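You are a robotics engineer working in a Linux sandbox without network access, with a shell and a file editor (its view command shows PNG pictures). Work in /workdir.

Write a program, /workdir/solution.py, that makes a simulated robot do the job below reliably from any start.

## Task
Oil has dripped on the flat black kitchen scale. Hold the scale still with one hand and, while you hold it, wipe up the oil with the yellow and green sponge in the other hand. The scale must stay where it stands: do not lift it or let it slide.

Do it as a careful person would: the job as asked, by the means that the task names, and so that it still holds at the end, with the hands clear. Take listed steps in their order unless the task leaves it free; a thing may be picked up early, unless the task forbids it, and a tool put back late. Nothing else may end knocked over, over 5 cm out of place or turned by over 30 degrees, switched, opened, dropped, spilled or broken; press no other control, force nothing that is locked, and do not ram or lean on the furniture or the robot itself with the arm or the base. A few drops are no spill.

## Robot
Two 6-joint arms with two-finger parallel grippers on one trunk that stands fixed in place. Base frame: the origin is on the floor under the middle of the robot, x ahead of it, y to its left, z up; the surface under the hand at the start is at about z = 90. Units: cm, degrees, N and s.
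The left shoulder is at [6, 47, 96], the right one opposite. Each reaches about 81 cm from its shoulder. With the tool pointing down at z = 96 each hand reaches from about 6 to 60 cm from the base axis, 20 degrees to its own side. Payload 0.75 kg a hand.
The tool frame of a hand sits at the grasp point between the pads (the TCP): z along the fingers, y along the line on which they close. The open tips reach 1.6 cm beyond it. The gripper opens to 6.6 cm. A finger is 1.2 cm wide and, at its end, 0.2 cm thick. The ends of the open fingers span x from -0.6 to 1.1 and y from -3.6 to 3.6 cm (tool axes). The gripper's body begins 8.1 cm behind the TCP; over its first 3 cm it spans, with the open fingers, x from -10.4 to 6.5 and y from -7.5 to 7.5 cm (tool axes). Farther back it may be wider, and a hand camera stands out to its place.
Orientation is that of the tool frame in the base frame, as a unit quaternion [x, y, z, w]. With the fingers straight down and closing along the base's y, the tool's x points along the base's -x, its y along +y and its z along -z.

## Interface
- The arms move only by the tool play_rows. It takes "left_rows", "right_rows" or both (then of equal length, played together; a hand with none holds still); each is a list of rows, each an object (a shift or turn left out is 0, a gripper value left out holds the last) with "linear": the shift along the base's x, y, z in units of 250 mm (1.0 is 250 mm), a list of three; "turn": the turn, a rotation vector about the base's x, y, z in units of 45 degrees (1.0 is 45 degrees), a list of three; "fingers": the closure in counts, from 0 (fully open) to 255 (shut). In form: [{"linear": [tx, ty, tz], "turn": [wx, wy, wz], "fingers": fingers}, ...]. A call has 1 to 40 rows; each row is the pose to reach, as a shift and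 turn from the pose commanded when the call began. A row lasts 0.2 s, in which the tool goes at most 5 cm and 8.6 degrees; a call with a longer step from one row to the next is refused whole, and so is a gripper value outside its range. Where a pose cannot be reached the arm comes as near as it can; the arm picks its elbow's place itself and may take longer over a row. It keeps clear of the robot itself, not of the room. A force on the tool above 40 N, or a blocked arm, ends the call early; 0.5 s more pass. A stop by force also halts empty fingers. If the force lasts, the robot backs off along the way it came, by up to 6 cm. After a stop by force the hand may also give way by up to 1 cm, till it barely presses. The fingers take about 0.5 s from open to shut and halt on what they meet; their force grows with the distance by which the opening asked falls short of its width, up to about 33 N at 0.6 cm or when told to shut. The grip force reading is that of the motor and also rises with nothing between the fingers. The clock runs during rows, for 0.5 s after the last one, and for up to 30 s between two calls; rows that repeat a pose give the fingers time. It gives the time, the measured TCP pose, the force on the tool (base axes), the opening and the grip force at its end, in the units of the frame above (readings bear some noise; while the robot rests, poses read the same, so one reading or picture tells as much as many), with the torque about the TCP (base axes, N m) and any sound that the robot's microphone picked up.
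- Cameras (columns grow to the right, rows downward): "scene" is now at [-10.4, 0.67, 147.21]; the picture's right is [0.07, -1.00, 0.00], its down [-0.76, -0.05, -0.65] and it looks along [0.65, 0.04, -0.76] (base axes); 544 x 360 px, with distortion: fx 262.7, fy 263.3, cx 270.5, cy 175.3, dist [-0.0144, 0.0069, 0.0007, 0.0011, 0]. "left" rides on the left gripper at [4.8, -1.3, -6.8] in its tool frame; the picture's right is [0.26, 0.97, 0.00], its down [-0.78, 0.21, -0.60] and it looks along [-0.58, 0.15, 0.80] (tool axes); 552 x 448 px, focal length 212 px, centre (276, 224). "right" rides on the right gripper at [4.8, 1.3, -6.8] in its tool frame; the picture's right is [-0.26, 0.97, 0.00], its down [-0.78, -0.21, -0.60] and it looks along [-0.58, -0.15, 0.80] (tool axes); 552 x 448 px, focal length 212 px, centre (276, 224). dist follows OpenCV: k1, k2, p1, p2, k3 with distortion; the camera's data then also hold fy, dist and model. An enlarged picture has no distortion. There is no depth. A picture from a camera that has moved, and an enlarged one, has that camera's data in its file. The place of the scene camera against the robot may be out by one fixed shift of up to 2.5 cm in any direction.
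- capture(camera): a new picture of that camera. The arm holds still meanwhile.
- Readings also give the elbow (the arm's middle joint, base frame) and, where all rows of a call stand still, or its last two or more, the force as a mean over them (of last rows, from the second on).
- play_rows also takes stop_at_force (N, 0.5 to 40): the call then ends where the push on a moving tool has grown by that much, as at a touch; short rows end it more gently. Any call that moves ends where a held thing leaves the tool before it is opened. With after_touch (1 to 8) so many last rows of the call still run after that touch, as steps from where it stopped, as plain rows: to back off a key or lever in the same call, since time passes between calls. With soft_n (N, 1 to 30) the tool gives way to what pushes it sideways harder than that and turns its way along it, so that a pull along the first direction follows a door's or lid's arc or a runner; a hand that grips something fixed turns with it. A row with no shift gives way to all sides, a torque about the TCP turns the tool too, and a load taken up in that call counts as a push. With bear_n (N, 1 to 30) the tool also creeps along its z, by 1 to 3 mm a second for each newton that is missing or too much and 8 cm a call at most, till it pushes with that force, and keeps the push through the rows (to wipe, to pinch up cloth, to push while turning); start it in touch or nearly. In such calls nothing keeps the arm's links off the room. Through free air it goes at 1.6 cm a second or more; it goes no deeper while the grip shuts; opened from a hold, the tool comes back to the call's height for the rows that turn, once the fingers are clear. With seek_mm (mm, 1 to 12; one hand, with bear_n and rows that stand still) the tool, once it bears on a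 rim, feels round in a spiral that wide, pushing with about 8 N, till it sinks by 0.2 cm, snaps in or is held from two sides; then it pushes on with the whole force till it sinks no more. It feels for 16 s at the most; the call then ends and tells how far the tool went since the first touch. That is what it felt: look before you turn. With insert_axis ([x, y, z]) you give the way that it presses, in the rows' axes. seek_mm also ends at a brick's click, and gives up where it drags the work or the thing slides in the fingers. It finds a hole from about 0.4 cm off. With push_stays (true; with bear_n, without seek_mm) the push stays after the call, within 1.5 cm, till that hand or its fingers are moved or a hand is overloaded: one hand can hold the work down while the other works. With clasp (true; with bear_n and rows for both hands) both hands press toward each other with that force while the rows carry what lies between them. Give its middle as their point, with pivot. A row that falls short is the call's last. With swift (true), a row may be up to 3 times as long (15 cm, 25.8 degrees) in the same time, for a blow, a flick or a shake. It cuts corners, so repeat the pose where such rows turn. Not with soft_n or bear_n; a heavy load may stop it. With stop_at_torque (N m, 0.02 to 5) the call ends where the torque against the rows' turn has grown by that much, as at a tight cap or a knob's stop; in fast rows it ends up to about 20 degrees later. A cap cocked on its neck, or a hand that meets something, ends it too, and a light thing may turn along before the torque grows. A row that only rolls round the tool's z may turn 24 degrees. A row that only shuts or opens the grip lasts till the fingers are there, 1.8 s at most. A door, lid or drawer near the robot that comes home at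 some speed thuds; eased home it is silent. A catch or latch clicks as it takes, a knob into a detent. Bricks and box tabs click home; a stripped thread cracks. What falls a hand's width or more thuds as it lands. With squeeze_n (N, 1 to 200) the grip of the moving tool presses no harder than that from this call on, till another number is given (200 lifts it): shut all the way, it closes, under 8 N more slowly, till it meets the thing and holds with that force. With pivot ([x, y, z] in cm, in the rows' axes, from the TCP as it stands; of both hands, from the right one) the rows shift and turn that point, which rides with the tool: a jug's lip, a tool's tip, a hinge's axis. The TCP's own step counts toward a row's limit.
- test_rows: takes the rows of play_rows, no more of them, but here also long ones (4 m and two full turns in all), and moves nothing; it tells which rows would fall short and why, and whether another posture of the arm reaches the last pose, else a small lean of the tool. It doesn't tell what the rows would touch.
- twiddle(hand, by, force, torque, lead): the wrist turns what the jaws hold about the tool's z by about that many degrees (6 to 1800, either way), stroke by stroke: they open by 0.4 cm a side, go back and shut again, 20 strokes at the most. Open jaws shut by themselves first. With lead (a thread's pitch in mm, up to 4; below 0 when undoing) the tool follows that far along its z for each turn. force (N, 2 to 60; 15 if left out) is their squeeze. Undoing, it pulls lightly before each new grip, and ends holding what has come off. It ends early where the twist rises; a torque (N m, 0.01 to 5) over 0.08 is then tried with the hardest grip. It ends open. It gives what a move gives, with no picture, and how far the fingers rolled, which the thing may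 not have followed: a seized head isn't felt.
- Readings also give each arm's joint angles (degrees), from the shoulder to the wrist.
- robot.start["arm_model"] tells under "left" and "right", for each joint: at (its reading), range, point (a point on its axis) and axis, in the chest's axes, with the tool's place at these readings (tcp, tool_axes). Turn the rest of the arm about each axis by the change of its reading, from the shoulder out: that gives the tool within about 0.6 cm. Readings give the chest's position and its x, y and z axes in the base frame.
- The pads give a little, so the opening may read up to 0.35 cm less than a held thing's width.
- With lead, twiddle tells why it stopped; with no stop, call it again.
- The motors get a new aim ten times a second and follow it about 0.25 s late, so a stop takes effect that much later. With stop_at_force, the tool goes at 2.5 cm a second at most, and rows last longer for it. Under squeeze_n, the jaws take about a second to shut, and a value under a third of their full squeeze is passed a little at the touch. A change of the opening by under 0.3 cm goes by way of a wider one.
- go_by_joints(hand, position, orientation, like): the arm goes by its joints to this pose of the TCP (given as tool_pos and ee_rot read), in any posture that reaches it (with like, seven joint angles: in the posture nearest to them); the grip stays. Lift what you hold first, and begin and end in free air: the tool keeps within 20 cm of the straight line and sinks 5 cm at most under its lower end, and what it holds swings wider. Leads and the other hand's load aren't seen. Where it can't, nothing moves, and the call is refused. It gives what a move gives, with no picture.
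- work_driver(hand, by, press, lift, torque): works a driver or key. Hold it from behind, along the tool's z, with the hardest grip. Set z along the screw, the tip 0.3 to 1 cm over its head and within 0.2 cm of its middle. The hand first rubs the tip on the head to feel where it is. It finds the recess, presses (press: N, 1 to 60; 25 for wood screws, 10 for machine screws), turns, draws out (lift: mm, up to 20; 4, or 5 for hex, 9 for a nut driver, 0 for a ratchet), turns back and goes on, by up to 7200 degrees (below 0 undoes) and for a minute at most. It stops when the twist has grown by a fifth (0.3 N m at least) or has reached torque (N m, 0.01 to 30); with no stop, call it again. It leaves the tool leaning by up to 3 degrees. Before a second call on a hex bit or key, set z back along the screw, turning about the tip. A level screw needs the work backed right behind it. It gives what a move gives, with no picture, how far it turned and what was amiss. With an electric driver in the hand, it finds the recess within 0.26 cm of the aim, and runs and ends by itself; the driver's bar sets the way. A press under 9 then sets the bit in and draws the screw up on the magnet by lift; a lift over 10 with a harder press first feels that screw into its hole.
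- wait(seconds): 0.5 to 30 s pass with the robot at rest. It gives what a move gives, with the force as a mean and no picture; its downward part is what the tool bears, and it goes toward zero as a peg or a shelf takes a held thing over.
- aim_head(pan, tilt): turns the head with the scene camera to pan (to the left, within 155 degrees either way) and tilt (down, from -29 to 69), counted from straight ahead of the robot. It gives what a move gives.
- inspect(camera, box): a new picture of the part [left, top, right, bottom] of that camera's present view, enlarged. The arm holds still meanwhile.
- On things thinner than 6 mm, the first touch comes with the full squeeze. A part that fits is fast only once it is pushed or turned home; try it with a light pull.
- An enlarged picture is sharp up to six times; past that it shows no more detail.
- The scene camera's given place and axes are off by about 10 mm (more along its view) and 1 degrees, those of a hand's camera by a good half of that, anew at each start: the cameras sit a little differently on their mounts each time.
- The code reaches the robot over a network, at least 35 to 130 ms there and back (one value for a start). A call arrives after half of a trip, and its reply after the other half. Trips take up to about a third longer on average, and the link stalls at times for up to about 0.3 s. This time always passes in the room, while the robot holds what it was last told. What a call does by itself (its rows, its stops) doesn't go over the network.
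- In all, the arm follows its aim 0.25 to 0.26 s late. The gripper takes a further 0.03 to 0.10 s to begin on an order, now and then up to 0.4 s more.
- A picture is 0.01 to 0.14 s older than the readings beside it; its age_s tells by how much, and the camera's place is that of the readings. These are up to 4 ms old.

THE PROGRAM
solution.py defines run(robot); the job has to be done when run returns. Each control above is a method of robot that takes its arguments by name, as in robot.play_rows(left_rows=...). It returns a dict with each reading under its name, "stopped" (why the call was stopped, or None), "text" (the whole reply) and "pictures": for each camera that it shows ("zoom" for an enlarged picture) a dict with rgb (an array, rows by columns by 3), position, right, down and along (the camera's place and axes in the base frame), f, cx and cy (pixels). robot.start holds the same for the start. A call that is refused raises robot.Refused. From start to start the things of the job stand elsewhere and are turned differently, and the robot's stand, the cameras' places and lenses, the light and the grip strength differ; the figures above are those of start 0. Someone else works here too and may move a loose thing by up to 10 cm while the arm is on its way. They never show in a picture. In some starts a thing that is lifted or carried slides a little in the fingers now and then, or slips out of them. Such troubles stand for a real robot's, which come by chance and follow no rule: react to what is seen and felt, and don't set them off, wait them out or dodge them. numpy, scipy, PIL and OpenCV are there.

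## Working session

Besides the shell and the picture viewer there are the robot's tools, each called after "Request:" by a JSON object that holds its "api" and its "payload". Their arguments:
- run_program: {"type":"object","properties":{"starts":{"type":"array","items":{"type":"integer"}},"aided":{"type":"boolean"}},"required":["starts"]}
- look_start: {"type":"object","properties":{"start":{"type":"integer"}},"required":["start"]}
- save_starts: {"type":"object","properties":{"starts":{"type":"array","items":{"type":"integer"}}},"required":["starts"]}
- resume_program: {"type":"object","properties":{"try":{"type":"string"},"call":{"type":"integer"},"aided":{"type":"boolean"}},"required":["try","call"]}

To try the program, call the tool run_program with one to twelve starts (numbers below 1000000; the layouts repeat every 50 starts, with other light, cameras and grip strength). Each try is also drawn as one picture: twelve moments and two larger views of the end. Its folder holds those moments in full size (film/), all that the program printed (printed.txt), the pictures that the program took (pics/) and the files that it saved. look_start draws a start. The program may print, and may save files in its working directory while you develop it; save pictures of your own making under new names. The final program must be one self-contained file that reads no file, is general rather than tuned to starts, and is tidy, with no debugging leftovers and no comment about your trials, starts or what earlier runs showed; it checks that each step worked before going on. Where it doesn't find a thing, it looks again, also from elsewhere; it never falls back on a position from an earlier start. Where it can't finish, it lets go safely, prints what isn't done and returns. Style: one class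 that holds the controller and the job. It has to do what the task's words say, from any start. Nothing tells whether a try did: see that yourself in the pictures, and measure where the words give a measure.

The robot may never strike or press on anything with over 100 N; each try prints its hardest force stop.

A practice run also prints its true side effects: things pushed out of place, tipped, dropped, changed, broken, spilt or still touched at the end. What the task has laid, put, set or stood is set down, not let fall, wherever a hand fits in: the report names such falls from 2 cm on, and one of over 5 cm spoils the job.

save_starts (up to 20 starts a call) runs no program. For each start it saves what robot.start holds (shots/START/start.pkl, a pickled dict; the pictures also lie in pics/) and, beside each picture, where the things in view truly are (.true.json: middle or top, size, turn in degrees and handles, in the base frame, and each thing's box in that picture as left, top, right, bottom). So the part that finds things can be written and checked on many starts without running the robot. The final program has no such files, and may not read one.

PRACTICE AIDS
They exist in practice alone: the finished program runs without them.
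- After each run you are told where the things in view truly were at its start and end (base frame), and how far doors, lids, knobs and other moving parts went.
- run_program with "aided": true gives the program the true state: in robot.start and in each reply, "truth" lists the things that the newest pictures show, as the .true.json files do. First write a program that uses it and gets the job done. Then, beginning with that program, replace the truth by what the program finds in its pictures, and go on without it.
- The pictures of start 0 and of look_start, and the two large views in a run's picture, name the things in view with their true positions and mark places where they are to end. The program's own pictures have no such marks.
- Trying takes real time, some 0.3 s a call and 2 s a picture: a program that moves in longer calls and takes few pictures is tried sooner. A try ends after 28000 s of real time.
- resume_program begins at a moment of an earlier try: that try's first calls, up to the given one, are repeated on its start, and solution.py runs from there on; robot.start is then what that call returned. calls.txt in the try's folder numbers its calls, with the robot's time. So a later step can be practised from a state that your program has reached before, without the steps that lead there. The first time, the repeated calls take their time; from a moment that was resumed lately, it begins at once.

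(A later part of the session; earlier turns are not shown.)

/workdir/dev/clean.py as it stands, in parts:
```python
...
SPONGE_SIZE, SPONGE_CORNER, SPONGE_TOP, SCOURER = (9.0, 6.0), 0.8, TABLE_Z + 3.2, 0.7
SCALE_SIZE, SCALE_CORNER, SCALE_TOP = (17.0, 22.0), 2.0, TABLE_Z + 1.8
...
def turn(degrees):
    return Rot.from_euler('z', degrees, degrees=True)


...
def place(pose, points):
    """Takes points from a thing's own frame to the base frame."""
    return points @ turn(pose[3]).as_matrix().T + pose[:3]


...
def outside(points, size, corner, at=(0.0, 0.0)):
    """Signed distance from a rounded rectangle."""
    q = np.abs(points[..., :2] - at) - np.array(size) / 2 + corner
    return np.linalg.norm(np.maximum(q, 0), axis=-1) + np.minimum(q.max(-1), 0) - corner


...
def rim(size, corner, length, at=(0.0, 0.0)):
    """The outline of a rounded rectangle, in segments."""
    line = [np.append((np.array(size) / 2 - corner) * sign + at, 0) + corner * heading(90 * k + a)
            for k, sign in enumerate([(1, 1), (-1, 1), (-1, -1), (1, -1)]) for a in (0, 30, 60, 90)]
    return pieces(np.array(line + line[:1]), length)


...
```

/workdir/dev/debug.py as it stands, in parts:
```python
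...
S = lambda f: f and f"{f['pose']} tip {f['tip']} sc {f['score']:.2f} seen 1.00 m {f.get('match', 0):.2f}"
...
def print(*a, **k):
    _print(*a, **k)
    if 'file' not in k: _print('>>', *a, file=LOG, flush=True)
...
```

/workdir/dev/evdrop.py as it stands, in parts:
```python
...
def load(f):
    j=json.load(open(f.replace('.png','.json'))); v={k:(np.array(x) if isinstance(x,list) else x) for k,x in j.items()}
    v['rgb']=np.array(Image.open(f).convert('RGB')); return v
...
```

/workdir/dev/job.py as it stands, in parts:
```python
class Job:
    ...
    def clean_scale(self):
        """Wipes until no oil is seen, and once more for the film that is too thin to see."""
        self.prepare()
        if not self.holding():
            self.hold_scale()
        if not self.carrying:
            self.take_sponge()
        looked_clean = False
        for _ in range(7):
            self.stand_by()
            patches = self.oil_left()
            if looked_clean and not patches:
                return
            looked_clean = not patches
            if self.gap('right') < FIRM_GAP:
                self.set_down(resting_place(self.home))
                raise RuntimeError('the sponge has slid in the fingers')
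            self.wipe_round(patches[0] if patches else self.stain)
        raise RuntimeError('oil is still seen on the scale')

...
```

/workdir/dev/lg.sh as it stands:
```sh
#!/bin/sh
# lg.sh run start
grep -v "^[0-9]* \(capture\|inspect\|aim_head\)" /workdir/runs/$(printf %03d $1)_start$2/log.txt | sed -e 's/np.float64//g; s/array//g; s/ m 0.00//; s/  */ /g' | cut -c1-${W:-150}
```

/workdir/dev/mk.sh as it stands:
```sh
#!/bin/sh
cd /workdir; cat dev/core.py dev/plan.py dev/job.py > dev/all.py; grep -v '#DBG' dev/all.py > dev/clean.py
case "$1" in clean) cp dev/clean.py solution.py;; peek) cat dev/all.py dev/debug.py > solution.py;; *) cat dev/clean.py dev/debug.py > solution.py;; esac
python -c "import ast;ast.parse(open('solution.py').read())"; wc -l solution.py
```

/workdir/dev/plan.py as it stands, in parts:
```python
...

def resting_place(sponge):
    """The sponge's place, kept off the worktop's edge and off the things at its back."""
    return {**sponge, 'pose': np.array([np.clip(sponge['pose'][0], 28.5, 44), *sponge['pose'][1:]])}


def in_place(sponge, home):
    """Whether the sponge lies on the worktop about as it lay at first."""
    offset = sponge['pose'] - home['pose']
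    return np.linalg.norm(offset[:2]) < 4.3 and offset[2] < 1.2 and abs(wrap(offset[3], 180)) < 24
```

```bash
cd /workdir && python - <<'E'
import json,glob,numpy as np,sys
sys.path.insert(0,'dev')
import clean as S
for k in range(40):
    d=json.load(open(f'shots/{k}/pics/000_scene.true.json'))
    T={t['name']:t for t in d['things']}
    if 'sponge' not in T or 'kitchen scale' not in T: print(k,'missing');continue
    sp=T['sponge'];sc=T['kitchen scale']
    pose=np.array([*sc['centre'],sc['yaw']])
    if 'corners' in sp: c=np.array(sp['corners'])
    else: c=S.place(np.array([*sp['centre'],sp['yaw']]),S.rim(S.SPONGE_SIZE,.8,.5)[:,0])
    loc=S.turn(-pose[3]).apply(c-pose[:3])
    print(k,sp['centre'],sc['centre'],sc['yaw'],'gap %.1f'%S.outside(loc,S.SCALE_SIZE,2).min())
E
```

```text
0 [47.0, -7.9, 91.6] [43.0, 10.0, 90.9] -90.0 gap 4.5
1 [42.6, -6.5, 91.6] [43.0, 10.0, 90.9] -90.0 gap 4.1
2 [46.9, -18.8, 91.6] [42.0, 3.3, 90.9] -40.0 gap 5.7
3 [30.5, -15.8, 91.6] [43.0, 0.0, 90.9] -90.0 gap 4.0
4 [34.5, -13.1, 91.6] [43.6, 4.4, 90.9] -85.0 gap 3.2
5 [44.9, -11.5, 91.6] [41.3, 9.6, 90.9] -107.0 gap 5.5
6 [33.4, -15.6, 91.6] [41.6, 4.5, 90.9] -17.0 gap 7.1
7 [41.4, -10.7, 91.6] [42.8, 7.0, 90.9] 168.0 gap 2.6
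8 [37.6, -24.1, 91.6] [44.5, 0.1, 90.9] -121.0 gap 10.4
9 [29.0, -17.4, 91.6] [43.0, 5.0, 90.9] -90.0 gap 11.2
10 [39.8, -15.8, 91.6] [48.0, 5.0, 90.9] -90.0 gap 7.8
11 [33.8, -22.9, 91.6] [42.0, 11.1, 90.9] -6.0 gap 18.2
12 [38.5, -13.3, 91.6] [43.8, 5.3, 90.9] 86.0 gap 5.5
13 [46.7, -8.6, 91.6] [43.9, 10.1, 90.9] 2.0 gap 2.4
14 [29.5, -15.4, 91.6] [44.2, 8.9, 90.9] -72.0 gap 10.0
15 [46.9, -13.2, 91.6] [44.6, 4.1, 90.9] -85.0 gap 5.9
16 [45.8, -24.6, 91.6] [43.1, -1.0, 90.9] -150.0 gap 6.2
17 [39.9, -27.4, 91.6] [44.2, 5.0, 90.9] 65.0 gap 17.4
18 [30.8, -23.0, 91.6] [42.9, 1.3, 90.9] -9.0 gap 11.1
19 [27.7, -19.4, 91.6] [41.9, 4.0, 90.9] 104.0 gap 10.6
20 [34.0, -26.9, 91.6] [43.9, 5.6, 90.9] 71.0 gap 20.3
21 [40.1, -33.3, 91.6] [44.0, -1.1, 90.9] -84.0 gap 17.7
22 [27.2, -9.2, 91.6] [42.0, 9.3, 90.9] -106.0 gap 8.8
23 [42.4, -19.8, 91.6] [49.1, 10.5, 90.9] 60.0 gap 17.1
24 [44.9, -10.0, 91.6] [43.0, 5.0, 90.9] -90.0 gap 1.5
25 [45.8, -23.9, 91.6] [44.4, 5.6, 90.9] -104.0 gap 14.5
26 [39.0, -25.5, 91.6] [46.8, -0.4, 90.9] -1.0 gap 8.9
27 [40.7, -20.5, 91.6] [43.0, 5.0, 90.9] -90.0 gap 11.9
28 [36.9, -26.7, 91.6] [43.0, 5.0, 90.9] -90.0 gap 17.8
29 [27.2, -22.3, 91.6] [41.6, -0.4, 90.9] -51.0 gap 8.7
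30 [34.8, -19.4, 91.6] [43.4, 3.4, 90.9] -179.0 gap 7.1
31 [43.9, -17.1, 91.6] [42.7, 9.3, 90.9] -2.0 gap 11.3
32 [45.0, -22.0, 91.6] [48.5, 10.0, 90.9] 99.0 gap 17.2
33 [39.0, -16.7, 91.6] [49.1, 5.8, 90.9] 3.0 gap 7.7
34 [40.2, -19.7, 91.6] [43.6, 5.6, 90.9] 7.0 gap 9.2
35 [41.7, -15.2, 91.6] [44.6, 11.0, 90.9] 101.0 gap 11.5
36 [37.8, -16.7, 91.6] [42.9, 6.9, 90.9] -97.0 gap 10.6
37 [40.6, -19.5, 91.6] [41.3, 5.6, 90.9] 18.0 gap 7.5
38 [28.6, -19.8, 91.6] [43.2, 3.5, 90.9] 171.0 gap 10.1
39 [38.6, -28.3, 91.6] [43.0, 5.0, 90.9] -90.0 gap 19.4
```

```bash
cd /workdir && python - <<'E'
p='dev/plan.py'; s=open(p).read()
old=s[s.index('def resting_place'):s.index('def in_place')]
new='''def resting_place(sponge, scale):
    """The sponge's place, kept off the worktop's edge, the things at its back and the scale."""
    pose = np.array([np.clip(sponge['pose'][0], 28.5, 44), *sponge['pose'][1:]])
    border = turn(-scale[3]).apply(place(pose, rim(SPONGE_SIZE, SPONGE_CORNER, 1)[:, 0]) - scale[:3])
    pose[1] -= np.clip(3.5 - outside(border, SCALE_SIZE, SCALE_CORNER).min(), 0, 1.5)
    return {**sponge, 'pose': pose}


'''
open(p,'w').write(s.replace(old,new))
p='dev/job.py'; s=open(p).read()
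s=s.replace('resting_place(self.home)','resting_place(self.home, self.scale)')
open(p,'w').write(s)
E
grep -n resting_place dev/*.py | grep -v all.py | grep -v clean.py; dev/mk.sh
```

```text
dev/evgap.py:5:    for p in (sp,resting_place({'pose':sp})['pose']):
dev/job.py:359:                self.set_down(resting_place(self.home, self.scale))
dev/job.py:372:        goal = resting_place(self.home, self.scale)
dev/job_v21.py:343:                self.set_down(resting_place(self.home))
dev/job_v21.py:354:        goal = resting_place(self.home)
dev/plan.py:138:def resting_place(sponge, scale):
dev/plan_v21.py:146:def resting_place(sponge):
933 solution.py
```

Request:
{"api": "run_program", "payload": {"starts": [174,113,107,104], "aided": true}}

```text
start 174: the program ran to its end; ended at 141 s after 93 calls; force stops 0; side effects: none; picture: runs/035_start174/film.png
truly, at the start (base frame, cm): sponge middle [44.9, -10.0, 91.6]; kitchen scale middle [43.0, 5.0, 90.9], turned -90.0 degrees; kitchen scale tare button middle [34.4, -0.5, 91.9], slid to -0.0 (shut 0.0, open 0.2); probe thermometer middle [58.0, -92.1, 90.9], turned -90.0 degrees; jug of lye solution middle [64.0, 30.0, 97.2], turned 110.0 degrees
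truly, at the end (base frame, cm): sponge middle [44.4, -9.3, 91.6]; kitchen scale middle [43.1, 4.9, 90.9], turned -90.0 degrees; splash goggles middle [56.6, 49.1, 91.9], turned -87.0 degrees; kitchen scale tare button middle [34.5, -0.6, 91.9], slid to -0.0 (shut 0.0, open 0.2); cordless stick blender middle [67.5, -38.5, 108.5], turned -90.0 degrees; jug of lye solution middle [64.0, 30.0, 97.2], turned 110.0 degrees; saucepan of soap batter middle [68.5, -31.5, 96.3], turned -90.0 degrees
truly, parts that move: kitchen scale tare button slides from 0 (shut) to 2 (open) mm: -0 at the start, -0 to -0 on the way, -0 at the end
Done: wiping up the oil.
Done: putting the sponge back.
Done: taking the hands away.

start 113: the program ran to its end; ended at 166 s after 114 calls; force stops 0; side effects: none; picture: runs/035_start113/film.png
truly, at the start (base frame, cm): sponge middle [46.7, -8.6, 91.6]; kitchen scale middle [43.9, 10.1, 90.9], turned 2.0 degrees; probe thermometer middle [58.0, -87.1, 90.9], turned -90.0 degrees; jug of lye solution middle [64.0, 35.0, 97.2], turned 110.0 degrees; spatula with a wooden handle middle [73.5, -68.5, 90.6], turned -178.0 degrees
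truly, at the end (base frame, cm): sponge middle [44.5, -10.2, 91.6]; kitchen scale middle [44.0, 10.0, 90.9], turned 2.0 degrees; jug of lye solution middle [64.0, 35.0, 97.2], turned 110.0 degrees; splash goggles middle [56.6, 54.1, 91.9], turned -87.0 degrees; cordless stick blender middle [67.5, -33.5, 108.5], turned -90.0 degrees; kitchen scale tare button middle [49.8, 1.6, 91.9], slid to -0.0 (shut 0.0, open 0.2); saucepan of soap batter middle [68.5, -26.5, 96.3], turned -90.0 degrees
truly, parts that move: kitchen scale tare button slides from 0 (shut) to 2 (open) mm: -0 at the start, -0 to -0 on the way, -0 at the end
Setback: the sponge did not sit well in the fingers.
Done: wiping up the oil.
Done: putting the sponge back.
Done: taking the hands away.

start 107: the program ran to its end; ended at 108 s after 73 calls; force stops 0; side effects: none; picture: runs/035_start107/film.png
truly, at the start (base frame, cm): sponge middle [41.4, -10.7, 91.6]; kitchen scale middle [42.8, 7.0, 90.9], turned 168.0 degrees; kitchen scale tare button middle [39.3, 16.6, 91.9], slid to -0.0 (shut 0.0, open 0.2); cordless stick blender middle [67.5, -38.5, 108.5], turned -90.0 degrees; jug of lye solution middle [64.0, 30.0, 97.2], turned 110.0 degrees; saucepan of soap batter middle [68.5, -31.4, 96.3], turned -90.0 degrees
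truly, at the end (base frame, cm): sponge middle [42.4, -11.2, 91.6]; kitchen scale middle [42.8, 7.0, 90.9], turned 167.0 degrees; kitchen scale tare button middle [39.4, 16.6, 91.9], slid to -0.0 (shut 0.0, open 0.2); splash goggles middle [56.6, 49.1, 91.9], turned -87.0 degrees; jug of lye solution middle [64.0, 30.0, 97.2], turned 110.0 degrees; cordless stick blender middle [67.5, -38.5, 108.5], turned -90.0 degrees; saucepan of soap batter middle [68.5, -31.4, 96.3], turned -90.0 degrees; lid middle [68.0, 54.0, 113.3], turned -70.0 degrees
truly, parts that move: kitchen scale tare button slides from 0 (shut) to 2 (open) mm: -0 at the start, -0 to -0 on the way, -0 at the end; induction plate heat dial turns from 210 (shut) to 0 (open) degrees: 210 at the start, 210 to 210 on the way, 210 at the end
Done: wiping up the oil.
Done: putting the sponge back.
Done: taking the hands away.

start 104: the program ran to its end; ended at 109 s after 74 calls; force stops 0; side effects: none; picture: runs/035_start104/film.png
truly, at the start (base frame, cm): sponge middle [34.5, -13.1, 91.6]; kitchen scale middle [43.6, 4.4, 90.9], turned -85.0 degrees; kitchen scale tare button middle [35.5, -1.9, 91.9], slid to -0.0 (shut 0.0, open 0.2); jug of lye solution middle [64.0, 30.0, 97.2], turned 110.0 degrees
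truly, at the end (base frame, cm): sponge middle [35.0, -12.9, 91.6]; kitchen scale middle [43.6, 4.4, 90.9], turned -85.0 degrees; splash goggles middle [56.6, 49.1, 91.9], turned -87.0 degrees; jug of lye solution middle [64.0, 30.0, 97.2], turned 110.0 degrees; cordless stick blender middle [67.5, -38.5, 108.5], turned -90.0 degrees; kitchen scale tare button middle [35.6, -1.9, 91.9], slid to -0.0 (shut 0.0, open 0.2)
truly, parts that move: kitchen scale tare button slides from 0 (shut) to 2 (open) mm: -0 at the start, -0 to -0 on the way, -0 at the end
Done: wiping up the oil.
Done: putting the sponge back.
Done: taking the hands away.
```

```bash
cd /workdir && python dev/sm.py 35; W=150 dev/lg.sh 35 174 | tail -60
```

```text
104: oil[19.89]
   G t32 tw14 y67 nudged sc0.94 dz-0.3 dyaw-1 roll 0.37 gap 4.28 c96.2 y64 oil[19.47] oil[] g4.03 oil[] g3.88 | rel c94.3 t97.7 ->91.6,93.2 y70 sc0.99 dz0.2
107: oil[20.02]
   G t32 tw-42 y3 nudged sc0.96 dz-0.2 dyaw-4 roll 4.52 gap 4.3 c95.6 y-2 oil[20.03] oil[] g4.18 oil[] g3.76 | rel c94.9 t98.1 ->91.6,93.2 y4 sc0.98 dz0.0
113: oil[21.52]
   G t40 tw10 y52 nudged sc0.96 dz0.1 dyaw1 roll 46.3 gap 3.49 c95.4 y58 | rel c94.1 t98.1 ->92.8,95.6 y45 sc0.80 dz1.1 sc0.97 dz-0.4 !!the sponge did not sit well in the fingers.
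   G t40 tw14 y54 nudged sc0.99 dz0.1 dyaw0 roll 0.07 gap 4.28 c95.1 y56 oil[21.46] oil[] g4.28 oil[] g4.08 | rel c93.9 t97.6 ->91.6,93.2 y47 sc0.95 dz-0.0
174: oil[19.63]
   G t32 tw58 y-79
   G t32 tw56 y-78 nudged sc0.96 dz0.1 dyaw5 roll -0.0 gap 4.14 c94.9 y-70 oil[19.88] oil[] g4.14 oil[] g3.96 | rel c93.7 t97.3 ->91.6,93.2 y82 sc1.00 dz-0.6
 T sponge [43.4, 5.0, 93.4] top 95.5 yaw 62
62 91.3 move<rise<stand_by r [44.02 0.95 94.61] st 53.4 F [-5.0, -3.3, -5.3] gap 4.18 6.5 H 
 T sponge [44.5, 3.1, 93.5] top 95.1 yaw 60
63 92.7 move<rise<stand_by r [43.63 2.42 96.46] st 54.1 F [-4.1, -3.4, -8.2] gap 4.18 6.2 H 
 T sponge [44.1, 4.6, 95.0] top 96.9 yaw 61
64 93.8 move<rise<stand_by r [43.24 2.74 97.16] st 54.1 F [6.8, 9.0, -4.3] gap 4.18 6.0 H 
 T sponge [43.7, 5.0, 95.7] top 97.6 yaw 61
65 96.6 move<stand_by r [ 36.19 -14.5 99.19] st 38.9 F [10.4, 12.7, 0.4] gap 4.18 6.2 H 
 T sponge [36.9, -12.5, 97.7] top 99.5 yaw 61
66 97.6 move<stand_by r [ 36.12 -14.71 98.56] st 38.3 F [1.6, 2.0, 7.5] gap 4.18 5.8 H 
 T sponge [36.8, -12.7, 97.1] top 98.9 yaw 61
67 98.5 move<stand_by r [ 36.24 -14.72 97.27] st 38.3 F [0.9, -0.7, 5.9] gap 4.18 5.5 H 
 T sponge [36.9, -12.8, 95.7] top 97.5 yaw 61
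 fit_scale [ 42.87 3.26 93.25 269.66] tip [0. 0.] sc 0.96 seen 1.00
 find_oil []
69 101.3 move<wipe_round r [44.42 0.49 96.59] st 53.7 F [-13.6, -18.8, -5.3] gap 4.18 6.1 H 
 T sponge [45.0, 2.6, 95.1] top 96.8 yaw 59
70 102.4 move<wipe_round r [44.64 0.89 95.65] st 53.5 F [3.9, 3.3, 6.5] gap 4.18 5.8 H 
 T sponge [45.2, 3.1, 94.2] top 96.0 yaw 60
71 104.6 press<wipe_round r [44.71 1.02 94.6 ] st 53.1 F [3.7, 2.3, 8.2] gap 4.22 7.1 H 
 T sponge [45.2, 3.2, 93.4] top 95.1 yaw 60
72 109.2 press<wipe_round r [43.14 2.77 94.01] st 52.9 F [4.0, 19.1, 11.6] gap 3.96 9.4 H 
 T sponge [43.4, 5.2, 93.5] top 95.4 yaw 63
73 110.5 move<rise<stand_by r [44.25 0.99 94.73] st 53.5 F [-8.6, -9.6, -5.2] gap 3.89 7.4 H 
 T sponge [44.8, 3.2, 93.5] top 95.2 yaw 59
74 111.9 move<rise<stand_by r [43.46 2.56 96.24] st 54.0 F [-3.1, -4.9, -8.5] gap 3.89 6.9 H 
 T sponge [44.0, 4.8, 94.8] top 96.7 yaw 59
75 112.8 move<rise<stand_by r [43.23 2.89 97.04] st 54.1 F [6.5, 8.7, -4.4] gap 3.89 7.1 H 
 T sponge [43.8, 5.1, 95.7] top 97.5 yaw 62
76 115.6 move<stand_by r [ 36.19 -14.32 99.2 ] st 38.9 F [10.1, 12.0, 1.7] gap 3.89 6.2 H 
 T sponge [36.9, -12.3, 97.7] top 99.6 yaw 62
77 116.6 move<stand_by r [ 36.1 -14.73 98.45] st 38.3 F [4.2, 4.2, 5.3] gap 3.89 6.8 H 
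 T sponge [36.8, -12.7, 97.0] top 98.8 yaw 62
78 117.5 move<stand_by r [ 36.21 -14.8 97.62] st 38.3 F [2.6, 0.2, 6.3] gap 3.89 7.0 H 
 T sponge [36.9, -12.8, 96.2] top 97.9 yaw 59
 fit_scale [ 42.89 3.25 93.26 269.73] tip [0. 0.] sc 0.96 seen 1.00
 find_oil []
>> Done: wiping up the oil.
80 118.7 move<stand_by<return_sponge r [ 36.2 -14.79 97.09] st 38.3 F [-3.5, -4.1, 0.5] gap 3.89 6.5 H 
 T sponge [36.9, -12.8, 95.6] top 97.3 yaw 59
81 121.0 move<set_down<return_sponge r [ 44.01 -12.65 97.63] st 49.2 F [-17.3, -8.7, -3.0] gap 3.89 7.0 H 
 T sponge [43.0, -10.7, 95.2] top 97.1 yaw -79
82 122.9 move<set_down<return_sponge r [ 43.92 -10.27 98.24] st 56.1 F [-18.6, -17.4, -6.5] gap 3.89 6.6 H 
 T sponge [43.9, -9.1, 96.0] top 99.5 yaw -80
83 124.3 move<set_down<return_sponge r [ 43.94 -10.18 96.66] st 55.6 F [2.2, 1.4, 5.9] gap 3.89 7.1 H 
 T sponge [43.9, -9.0, 94.4] top 97.9 yaw -81
84 125.7 sink<set_down<return_sponge r [ 43.99 -10.14 96.01] st 55.4 F [2.9, 2.3, 5.7] gap 3.89 6.4 H 
 T sponge [44.0, -8.9, 93.7] top 97.3 yaw -81
85 127.2 let_go<set_down<return_sponge r [ 43.99 -10.15 95.81] st 55.3 F [4.7, 4.3, 5.8] gap 6.59 0.0 H 
 T sponge [44.4, -9.3, 91.6] top 93.2 yaw 82
 fit_sponge [44.34 -9.6 94.04 80.22] tip [-3.99 -4.09] sc 1.00 seen 1.00
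87 128.9 move<rise<set_down r [ 43.86 -10.27 100.26] st 57.0 F [-20.8, -18.4, -9.7] gap 6.59 0.0 H 
 fit_sponge [44.25 -9.4 94.25 80.79] tip [-2.77 -3.51] sc 0.98 seen 1.00
>> Done: putting the sponge back.
89 131.2 move<rise<park l [34.02 12.91 98.8 ] st 37.5 F [1.0, -0.8, -10.2] gap 0.0 25.2 - 
90 132.5 move<rise<park l [ 34.56 12.36 101.94] st 38.4 F [-0.3, -0.5, -8.6] gap 0.0 25.9 - 
91 135.7 move<park<clear_hands l [ 28.19 32.59 110.94] st 44.1 F [1.3, -2.7, -8.5] gap 6.59 0.1 - 
92 136.8 move<rise<park r [ 43.89 -10.24 101.96] st 57.7 F [-20.8, -19.3, -10.1] gap 6.59 0.0 - 
93 140.8 move<park<clear_hands r [ 28.34 -39.6 110.35] st 41.8 F [10.1, 4.4, 6.4] gap 6.59 0.2 - 
>> Done: taking the hands away.
```

View /workdir/runs/035_start174/film.png

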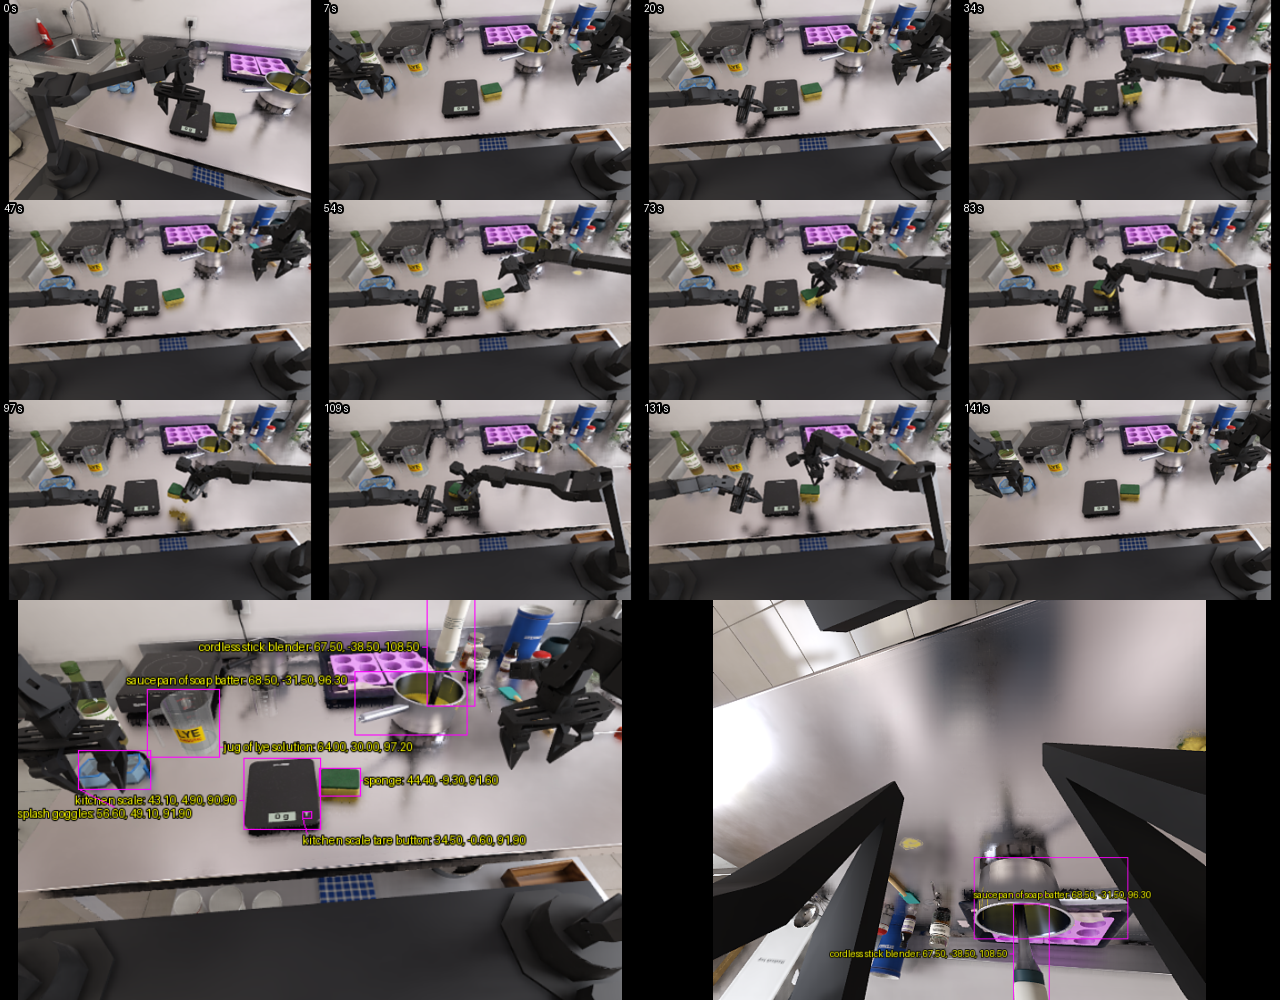

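```bash
cd /workdir && dev/mk.sh clean && grep -n -i -E "DBG|truth|open\(|start [0-9]|trial" solution.py; awk 'length>120' solution.py; python -m pyflakes solution.py 2>&1 | head; python - <<'E'
import ast,re
src=open('/workdir/solution.py').read()
t=ast.parse(src)
names=set()
for n in ast.walk(t):
    if isinstance(n,(ast.FunctionDef,ast.ClassDef)): names.add(n.name)
for n in t.body:
    if isinstance(n,ast.Assign):
        for x in ast.walk(n.targets[0]):
            if isinstance(x,ast.Name): names.add(x.id)
for m in re.findall(r'self\.(\w+) =',src): names.add(m)
print([n for n in names if len(re.findall(r'\b'+n+r'\b',src))<2])
E
cp solution.py dev/final_v1.py
```

```text
874 solution.py
python3.13: No module named pyflakes
['__init__']
```

Request:
{"api": "run_program", "payload": {"starts": [40,41,42,43,44,45,46,47,48,49], "aided": false}}

```text
start 40: the program ran to its end; ended at 411 s after 274 calls; force stops 8, the hardest at 40 N; side effects: none; picture: runs/036_start40/film.png
truly, at the start (base frame, cm): sponge middle [44.6, -8.1, 91.6]; kitchen scale middle [44.4, 25.0, 90.9], turned 54.0 degrees; kitchen scale tare button middle [54.6, 24.4, 91.9], slid to -0.0 (shut 0.0, open 0.2); cordless stick blender middle [67.5, -18.5, 108.5], turned -90.0 degrees; jug of lye solution middle [64.0, 50.0, 97.2], turned 110.0 degrees; saucepan of soap batter middle [68.5, -11.5, 96.3], turned -90.0 degrees; blender's run key middle [67.5, -18.5, 126.5], slid to -0.0 (shut 0.0, open 0.2)
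truly, at the end (base frame, cm): sponge middle [44.1, -8.3, 91.6]; kitchen scale middle [44.6, 24.8, 90.9], turned 53.0 degrees; kitchen scale tare button middle [54.8, 24.0, 91.9], slid to -0.0 (shut 0.0, open 0.2); jug of lye solution middle [64.0, 50.0, 97.2], turned 110.0 degrees; cordless stick blender middle [67.5, -18.5, 108.5], turned -90.0 degrees
truly, parts that move: kitchen scale tare button slides from 0 (shut) to 2 (open) mm: -0 at the start, -0 to -0 on the way, -0 at the end; blender's run key slides from 0 (shut) to 2 (open) mm: -0 at the start, -0 to -0 on the way, -0 at the end
Setback: the right hand was stopped: stopped in row 2 (right hand): the force on the tool passed its limit at 40 N (the readings are from after the stop); the commanded pose is now the measured one.
Setback: the right hand was stopped: stopped in row 2 (right hand): the force on the tool passed its limit at 40 N (the readings are from after the stop); the commanded pose is now the measured one.
Setback: the right hand was stopped: stopped in row 2 (right hand): the force on the tool passed its limit at 40 N (the readings are from after the stop); the commanded pose is now the measured one.
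Setback: the right hand was stopped: stopped in row 2 (right hand): the force on the tool passed its limit at 40 N (the readings are from after the stop); the commanded pose is now the measured one.
Setback: the right hand was stopped: stopped in row 2 (right hand): the force on the tool passed its limit at 40 N (the readings are from after the stop); the commanded pose is now the measured one.
Setback: the right hand was stopped: stopped in row 2 (right hand): the force on the tool passed its limit at 40 N (the readings are from after the stop); the commanded pose is now the measured one.
Setback: the right hand was stopped: stopped in row 1 (right hand): the force on the tool passed its limit at 40 N (the readings are from after the stop); the commanded pose is now the measured one.
Setback: the right hand was stopped: stopped in row 2 (right hand): the force on the tool passed its limit at 40 N (the readings are from after the stop); the commanded pose is now the measured one.
Not done: wiping up the oil.
Done: putting the sponge back.
Done: taking the hands away.

start 41: the program ran to its end; ended at 105 s after 71 calls; force stops 0; side effects: none; picture: runs/036_start41/film.png
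truly, at the start (base frame, cm): sponge middle [41.9, -25.7, 91.6]; kitchen scale middle [41.7, -0.9, 90.9], turned -80.0 degrees; kitchen scale tare button middle [34.2, -7.8, 91.9], slid to -0.0 (shut 0.0, open 0.2); jug of lye solution middle [64.0, 25.0, 97.2], turned 110.0 degrees; cordless stick blender middle [67.5, -43.5, 108.5], turned -90.0 degrees
truly, at the end (base frame, cm): sponge middle [42.0, -25.4, 91.6]; kitchen scale middle [41.8, -0.9, 90.9], turned -79.0 degrees; splash goggles middle [56.6, 44.1, 91.9], turned -87.0 degrees; kitchen scale tare button middle [34.4, -7.9, 91.9], slid to -0.0 (shut 0.0, open 0.2); cordless stick blender middle [67.5, -43.5, 108.5], turned -90.0 degrees; jug of lye solution middle [64.0, 25.0, 97.2], turned 110.0 degrees; lid middle [68.0, 49.0, 113.3], turned -70.0 degrees; bottle of olive oil middle [68.0, 49.0, 101.9], turned -70.0 degrees; saucepan of soap batter middle [68.5, -36.4, 96.3], turned -90.0 degrees
truly, parts that move: kitchen scale tare button slides from 0 (shut) to 2 (open) mm: -0 at the start, -0 to -0 on the way, -0 at the end
Done: wiping up the oil.
Done: putting the sponge back.
Done: taking the hands away.

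start 42: the program ran to its end; ended at 114 s after 77 calls; force stops 0; side effects: none; picture: runs/036_start42/film.png
truly, at the start (base frame, cm): sponge middle [27.7, -17.3, 91.6]; kitchen scale middle [44.1, 4.5, 90.9], turned -107.0 degrees; kitchen scale tare button middle [34.3, 1.7, 91.9], slid to -0.0 (shut 0.0, open 0.2); jug of lye solution middle [64.0, 30.0, 97.2], turned 110.0 degrees
truly, at the end (base frame, cm): sponge middle [29.2, -16.9, 91.6]; kitchen scale middle [44.2, 4.4, 90.9], turned -107.0 degrees; splash goggles middle [56.6, 49.1, 91.9], turned -87.0 degrees; kitchen scale tare button middle [34.4, 1.6, 91.9], slid to -0.0 (shut 0.0, open 0.2); jug of lye solution middle [64.0, 30.0, 97.2], turned 110.0 degrees; cordless stick blender middle [67.5, -38.5, 108.5], turned -90.0 degrees; saucepan of soap batter middle [68.5, -31.4, 96.3], turned -90.0 degrees
truly, parts that move: kitchen scale tare button slides from 0 (shut) to 2 (open) mm: -0 at the start, -0 to -0 on the way, -0 at the end
Done: wiping up the oil.
Done: putting the sponge back.
Done: taking the hands away.

start 43: the program ran to its end; ended at 139 s after 94 calls; force stops 0; side effects: none; picture: runs/036_start43/film.png
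truly, at the start (base frame, cm): sponge middle [47.5, -19.0, 91.6]; kitchen scale middle [46.6, 6.2, 90.9], turned -115.0 degrees; kitchen scale tare button middle [36.5, 4.8, 91.9], slid to -0.0 (shut 0.0, open 0.2)
truly, at the end (base frame, cm): sponge middle [44.6, -19.4, 91.6]; kitchen scale middle [46.7, 6.1, 90.9], turned -116.0 degrees; kitchen scale tare button middle [36.5, 4.9, 91.9], slid to -0.0 (shut 0.0, open 0.2); splash goggles middle [61.6, 49.1, 91.9], turned -87.0 degrees; jug of lye solution middle [69.0, 30.0, 97.2], turned 110.0 degrees; cordless stick blender middle [72.5, -38.5, 108.5], turned -90.0 degrees
truly, parts that move: kitchen scale tare button slides from 0 (shut) to 2 (open) mm: -0 at the start, -0 to -0 on the way, -0 at the end
Done: wiping up the oil.
Done: putting the sponge back.
Done: taking the hands away.

start 44: the program ran to its end; ended at 111 s after 76 calls; force stops 0; side effects: none; picture: runs/036_start44/film.png
truly, at the start (base frame, cm): sponge middle [42.5, -22.6, 91.6]; kitchen scale middle [46.8, 10.4, 90.9], turned -117.0 degrees; kitchen scale tare button middle [36.6, 9.4, 91.9], slid to -0.0 (shut 0.0, open 0.2); probe thermometer middle [63.0, -87.1, 90.9], turned -90.0 degrees
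truly, at the end (base frame, cm): sponge middle [42.3, -22.4, 91.6]; kitchen scale middle [46.9, 10.3, 90.9], turned -118.0 degrees; kitchen scale tare button middle [36.7, 9.4, 91.9], slid to -0.0 (shut 0.0, open 0.2); splash goggles middle [61.6, 54.1, 91.9], turned -87.0 degrees; jug of lye solution middle [69.0, 35.0, 97.2], turned 110.0 degrees; cordless stick blender middle [72.5, -33.5, 108.5], turned -90.0 degrees
truly, parts that move: kitchen scale tare button slides from 0 (shut) to 2 (open) mm: -0 at the start, -0 to -0 on the way, -0 at the end
Done: wiping up the oil.
Done: putting the sponge back.
Done: taking the hands away.

start 45: the program ran to its end; ended at 484 s after 330 calls; force stops 0; side effects: sponge tipped; picture: runs/036_start45/film.png
truly, at the start (base frame, cm): sponge middle [51.6, -15.7, 91.6]; kitchen scale middle [48.3, 4.1, 90.9], turned 100.0 degrees; kitchen scale tare button middle [55.8, 11.0, 91.9], slid to -0.0 (shut 0.0, open 0.2); probe thermometer middle [63.0, -92.1, 90.9], turned -90.0 degrees
truly, at the end (base frame, cm): sponge middle [46.7, -15.8, 91.6]; kitchen scale middle [48.5, 4.0, 90.9], turned 101.0 degrees; splash goggles middle [61.6, 49.1, 91.9], turned -87.0 degrees; kitchen scale tare button middle [56.0, 11.0, 91.9], slid to -0.0 (shut 0.0, open 0.2); jug of lye solution middle [69.0, 30.0, 97.2], turned 110.0 degrees; cordless stick blender middle [72.5, -38.5, 108.5], turned -90.0 degrees
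truly, parts that move: kitchen scale tare button slides from 0 (shut) to 2 (open) mm: -0 at the start, -0 to -0 on the way, -0 at the end
Done: wiping up the oil.
Setback: the sponge does not lie as it lay.
Setback: the sponge does not lie as it lay.
Setback: the sponge does not lie as it lay.
Setback: the sponge does not lie as it lay.
Setback: the sponge does not lie where it was expected.
Setback: the sponge was not found.
Setback: the sponge was not found.
Setback: the sponge was not found.
Not done: putting the sponge back.
Done: taking the hands away.

start 46: the program ran to its end; ended at 111 s after 76 calls; force stops 0; side effects: none; picture: runs/036_start46/film.png
truly, at the start (base frame, cm): sponge middle [38.5, -33.1, 91.6]; kitchen scale middle [46.9, 0.0, 90.9], turned 165.0 degrees; kitchen scale tare button middle [43.9, 9.7, 91.9], slid to -0.0 (shut 0.0, open 0.2)
truly, at the end (base frame, cm): sponge middle [38.1, -32.6, 91.6]; kitchen scale middle [46.9, -0.1, 90.9], turned 165.0 degrees; kitchen scale tare button middle [43.9, 9.7, 91.9], slid to -0.0 (shut 0.0, open 0.2); splash goggles middle [61.6, 44.1, 91.9], turned -87.0 degrees; jug of lye solution middle [69.0, 25.0, 97.2], turned 110.0 degrees; cordless stick blender middle [72.5, -43.5, 108.5], turned -90.0 degrees
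truly, parts that move: kitchen scale tare button slides from 0 (shut) to 2 (open) mm: -0 at the start, -0 to -0 on the way, -0 at the end
Done: wiping up the oil.
Done: putting the sponge back.
Done: taking the hands away.

start 47: the program ran to its end; ended at 110 s after 75 calls; force stops 0; side effects: none; picture: runs/036_start47/film.png
truly, at the start (base frame, cm): sponge middle [47.8, -27.7, 91.6]; kitchen scale middle [42.3, 3.6, 90.9], turned -180.0 degrees; kitchen scale tare button middle [36.8, 12.2, 91.9], slid to -0.0 (shut 0.0, open 0.2); cordless stick blender middle [67.5, -38.5, 108.5], turned -90.0 degrees; saucepan of soap batter middle [68.5, -31.4, 96.3], turned -90.0 degrees; jug of lye solution middle [64.0, 30.0, 97.2], turned 110.0 degrees
truly, at the end (base frame, cm): sponge middle [44.7, -27.8, 91.6]; kitchen scale middle [42.3, 3.6, 90.9], turned 180.0 degrees; kitchen scale tare button middle [36.8, 12.2, 91.9], slid to -0.0 (shut 0.0, open 0.2); splash goggles middle [56.6, 49.1, 91.9], turned -87.0 degrees; jug of lye solution middle [64.0, 30.0, 97.2], turned 110.0 degrees; cordless stick blender middle [67.5, -38.5, 108.5], turned -90.0 degrees; saucepan of soap batter middle [68.5, -31.4, 96.3], turned -90.0 degrees
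truly, parts that move: kitchen scale tare button slides from 0 (shut) to 2 (open) mm: -0 at the start, -0 to -0 on the way, -0 at the end; induction plate heat dial turns from 210 (shut) to 0 (open) degrees: 210 at the start, 210 to 210 on the way, 210 at the end
Done: wiping up the oil.
Done: putting the sponge back.
Done: taking the hands away.

start 48: the program ran to its end; ended at 114 s after 74 calls; force stops 0; side effects: none; picture: runs/036_start48/film.png
truly, at the start (base frame, cm): sponge middle [29.1, -22.9, 91.6]; kitchen scale middle [44.4, 6.0, 90.9], turned -11.0 degrees; kitchen scale tare button middle [48.1, -3.5, 91.9], slid to -0.0 (shut 0.0, open 0.2); jug of lye solution middle [64.0, 30.0, 97.2], turned 110.0 degrees
truly, at the end (base frame, cm): sponge middle [29.0, -23.1, 91.6]; kitchen scale middle [44.5, 5.9, 90.9], turned -11.0 degrees; splash goggles middle [56.6, 49.1, 91.9], turned -87.0 degrees; jug of lye solution middle [64.0, 30.0, 97.2], turned 110.0 degrees; cordless stick blender middle [67.5, -38.5, 108.5], turned -90.0 degrees; saucepan of soap batter middle [68.5, -31.5, 96.3], turned -90.0 degrees
truly, parts that move: kitchen scale tare button slides from 0 (shut) to 2 (open) mm: -0 at the start, -0 to -0 on the way, -0 at the end
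Done: wiping up the oil.
Done: putting the sponge back.
Done: taking the hands away.

start 49: the program ran to its end; ended at 175 s after 125 calls; force stops 0; side effects: none; picture: runs/036_start49/film.png
truly, at the start (base frame, cm): sponge middle [33.7, -32.5, 91.6]; kitchen scale middle [42.7, 1.7, 90.9], turned -12.0 degrees; kitchen scale tare button middle [46.3, -7.9, 91.9], slid to -0.0 (shut 0.0, open 0.2); cordless stick blender middle [67.5, -43.5, 108.5], turned -90.0 degrees; saucepan of soap batter middle [68.5, -36.5, 96.3], turned -90.0 degrees; jug of lye solution middle [64.0, 25.0, 97.2], turned 110.0 degrees
truly, at the end (base frame, cm): sponge middle [32.7, -32.9, 91.6]; kitchen scale middle [42.8, 1.6, 90.9], turned -12.0 degrees; splash goggles middle [56.6, 44.1, 91.9], turned -87.0 degrees; cordless stick blender middle [67.5, -43.5, 108.5], turned -90.0 degrees; jug of lye solution middle [64.0, 25.0, 97.2], turned 110.0 degrees; kitchen scale tare button middle [46.3, -8.0, 91.9], slid to -0.0 (shut 0.0, open 0.2); lid middle [68.0, 49.0, 113.3], turned -70.0 degrees; saucepan of soap batter middle [68.5, -36.5, 96.3], turned -90.0 degrees; bottle of olive oil middle [68.0, 49.0, 101.9], turned -70.0 degrees
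truly, parts that move: kitchen scale tare button slides from 0 (shut) to 2 (open) mm: -0 at the start, -0 to -0 on the way, -0 at the end
Done: wiping up the oil.
Setback: the sponge does not lie as it lay.
Setback: the sponge was not found.
Done: putting the sponge back.
Done: taking the hands away.
```

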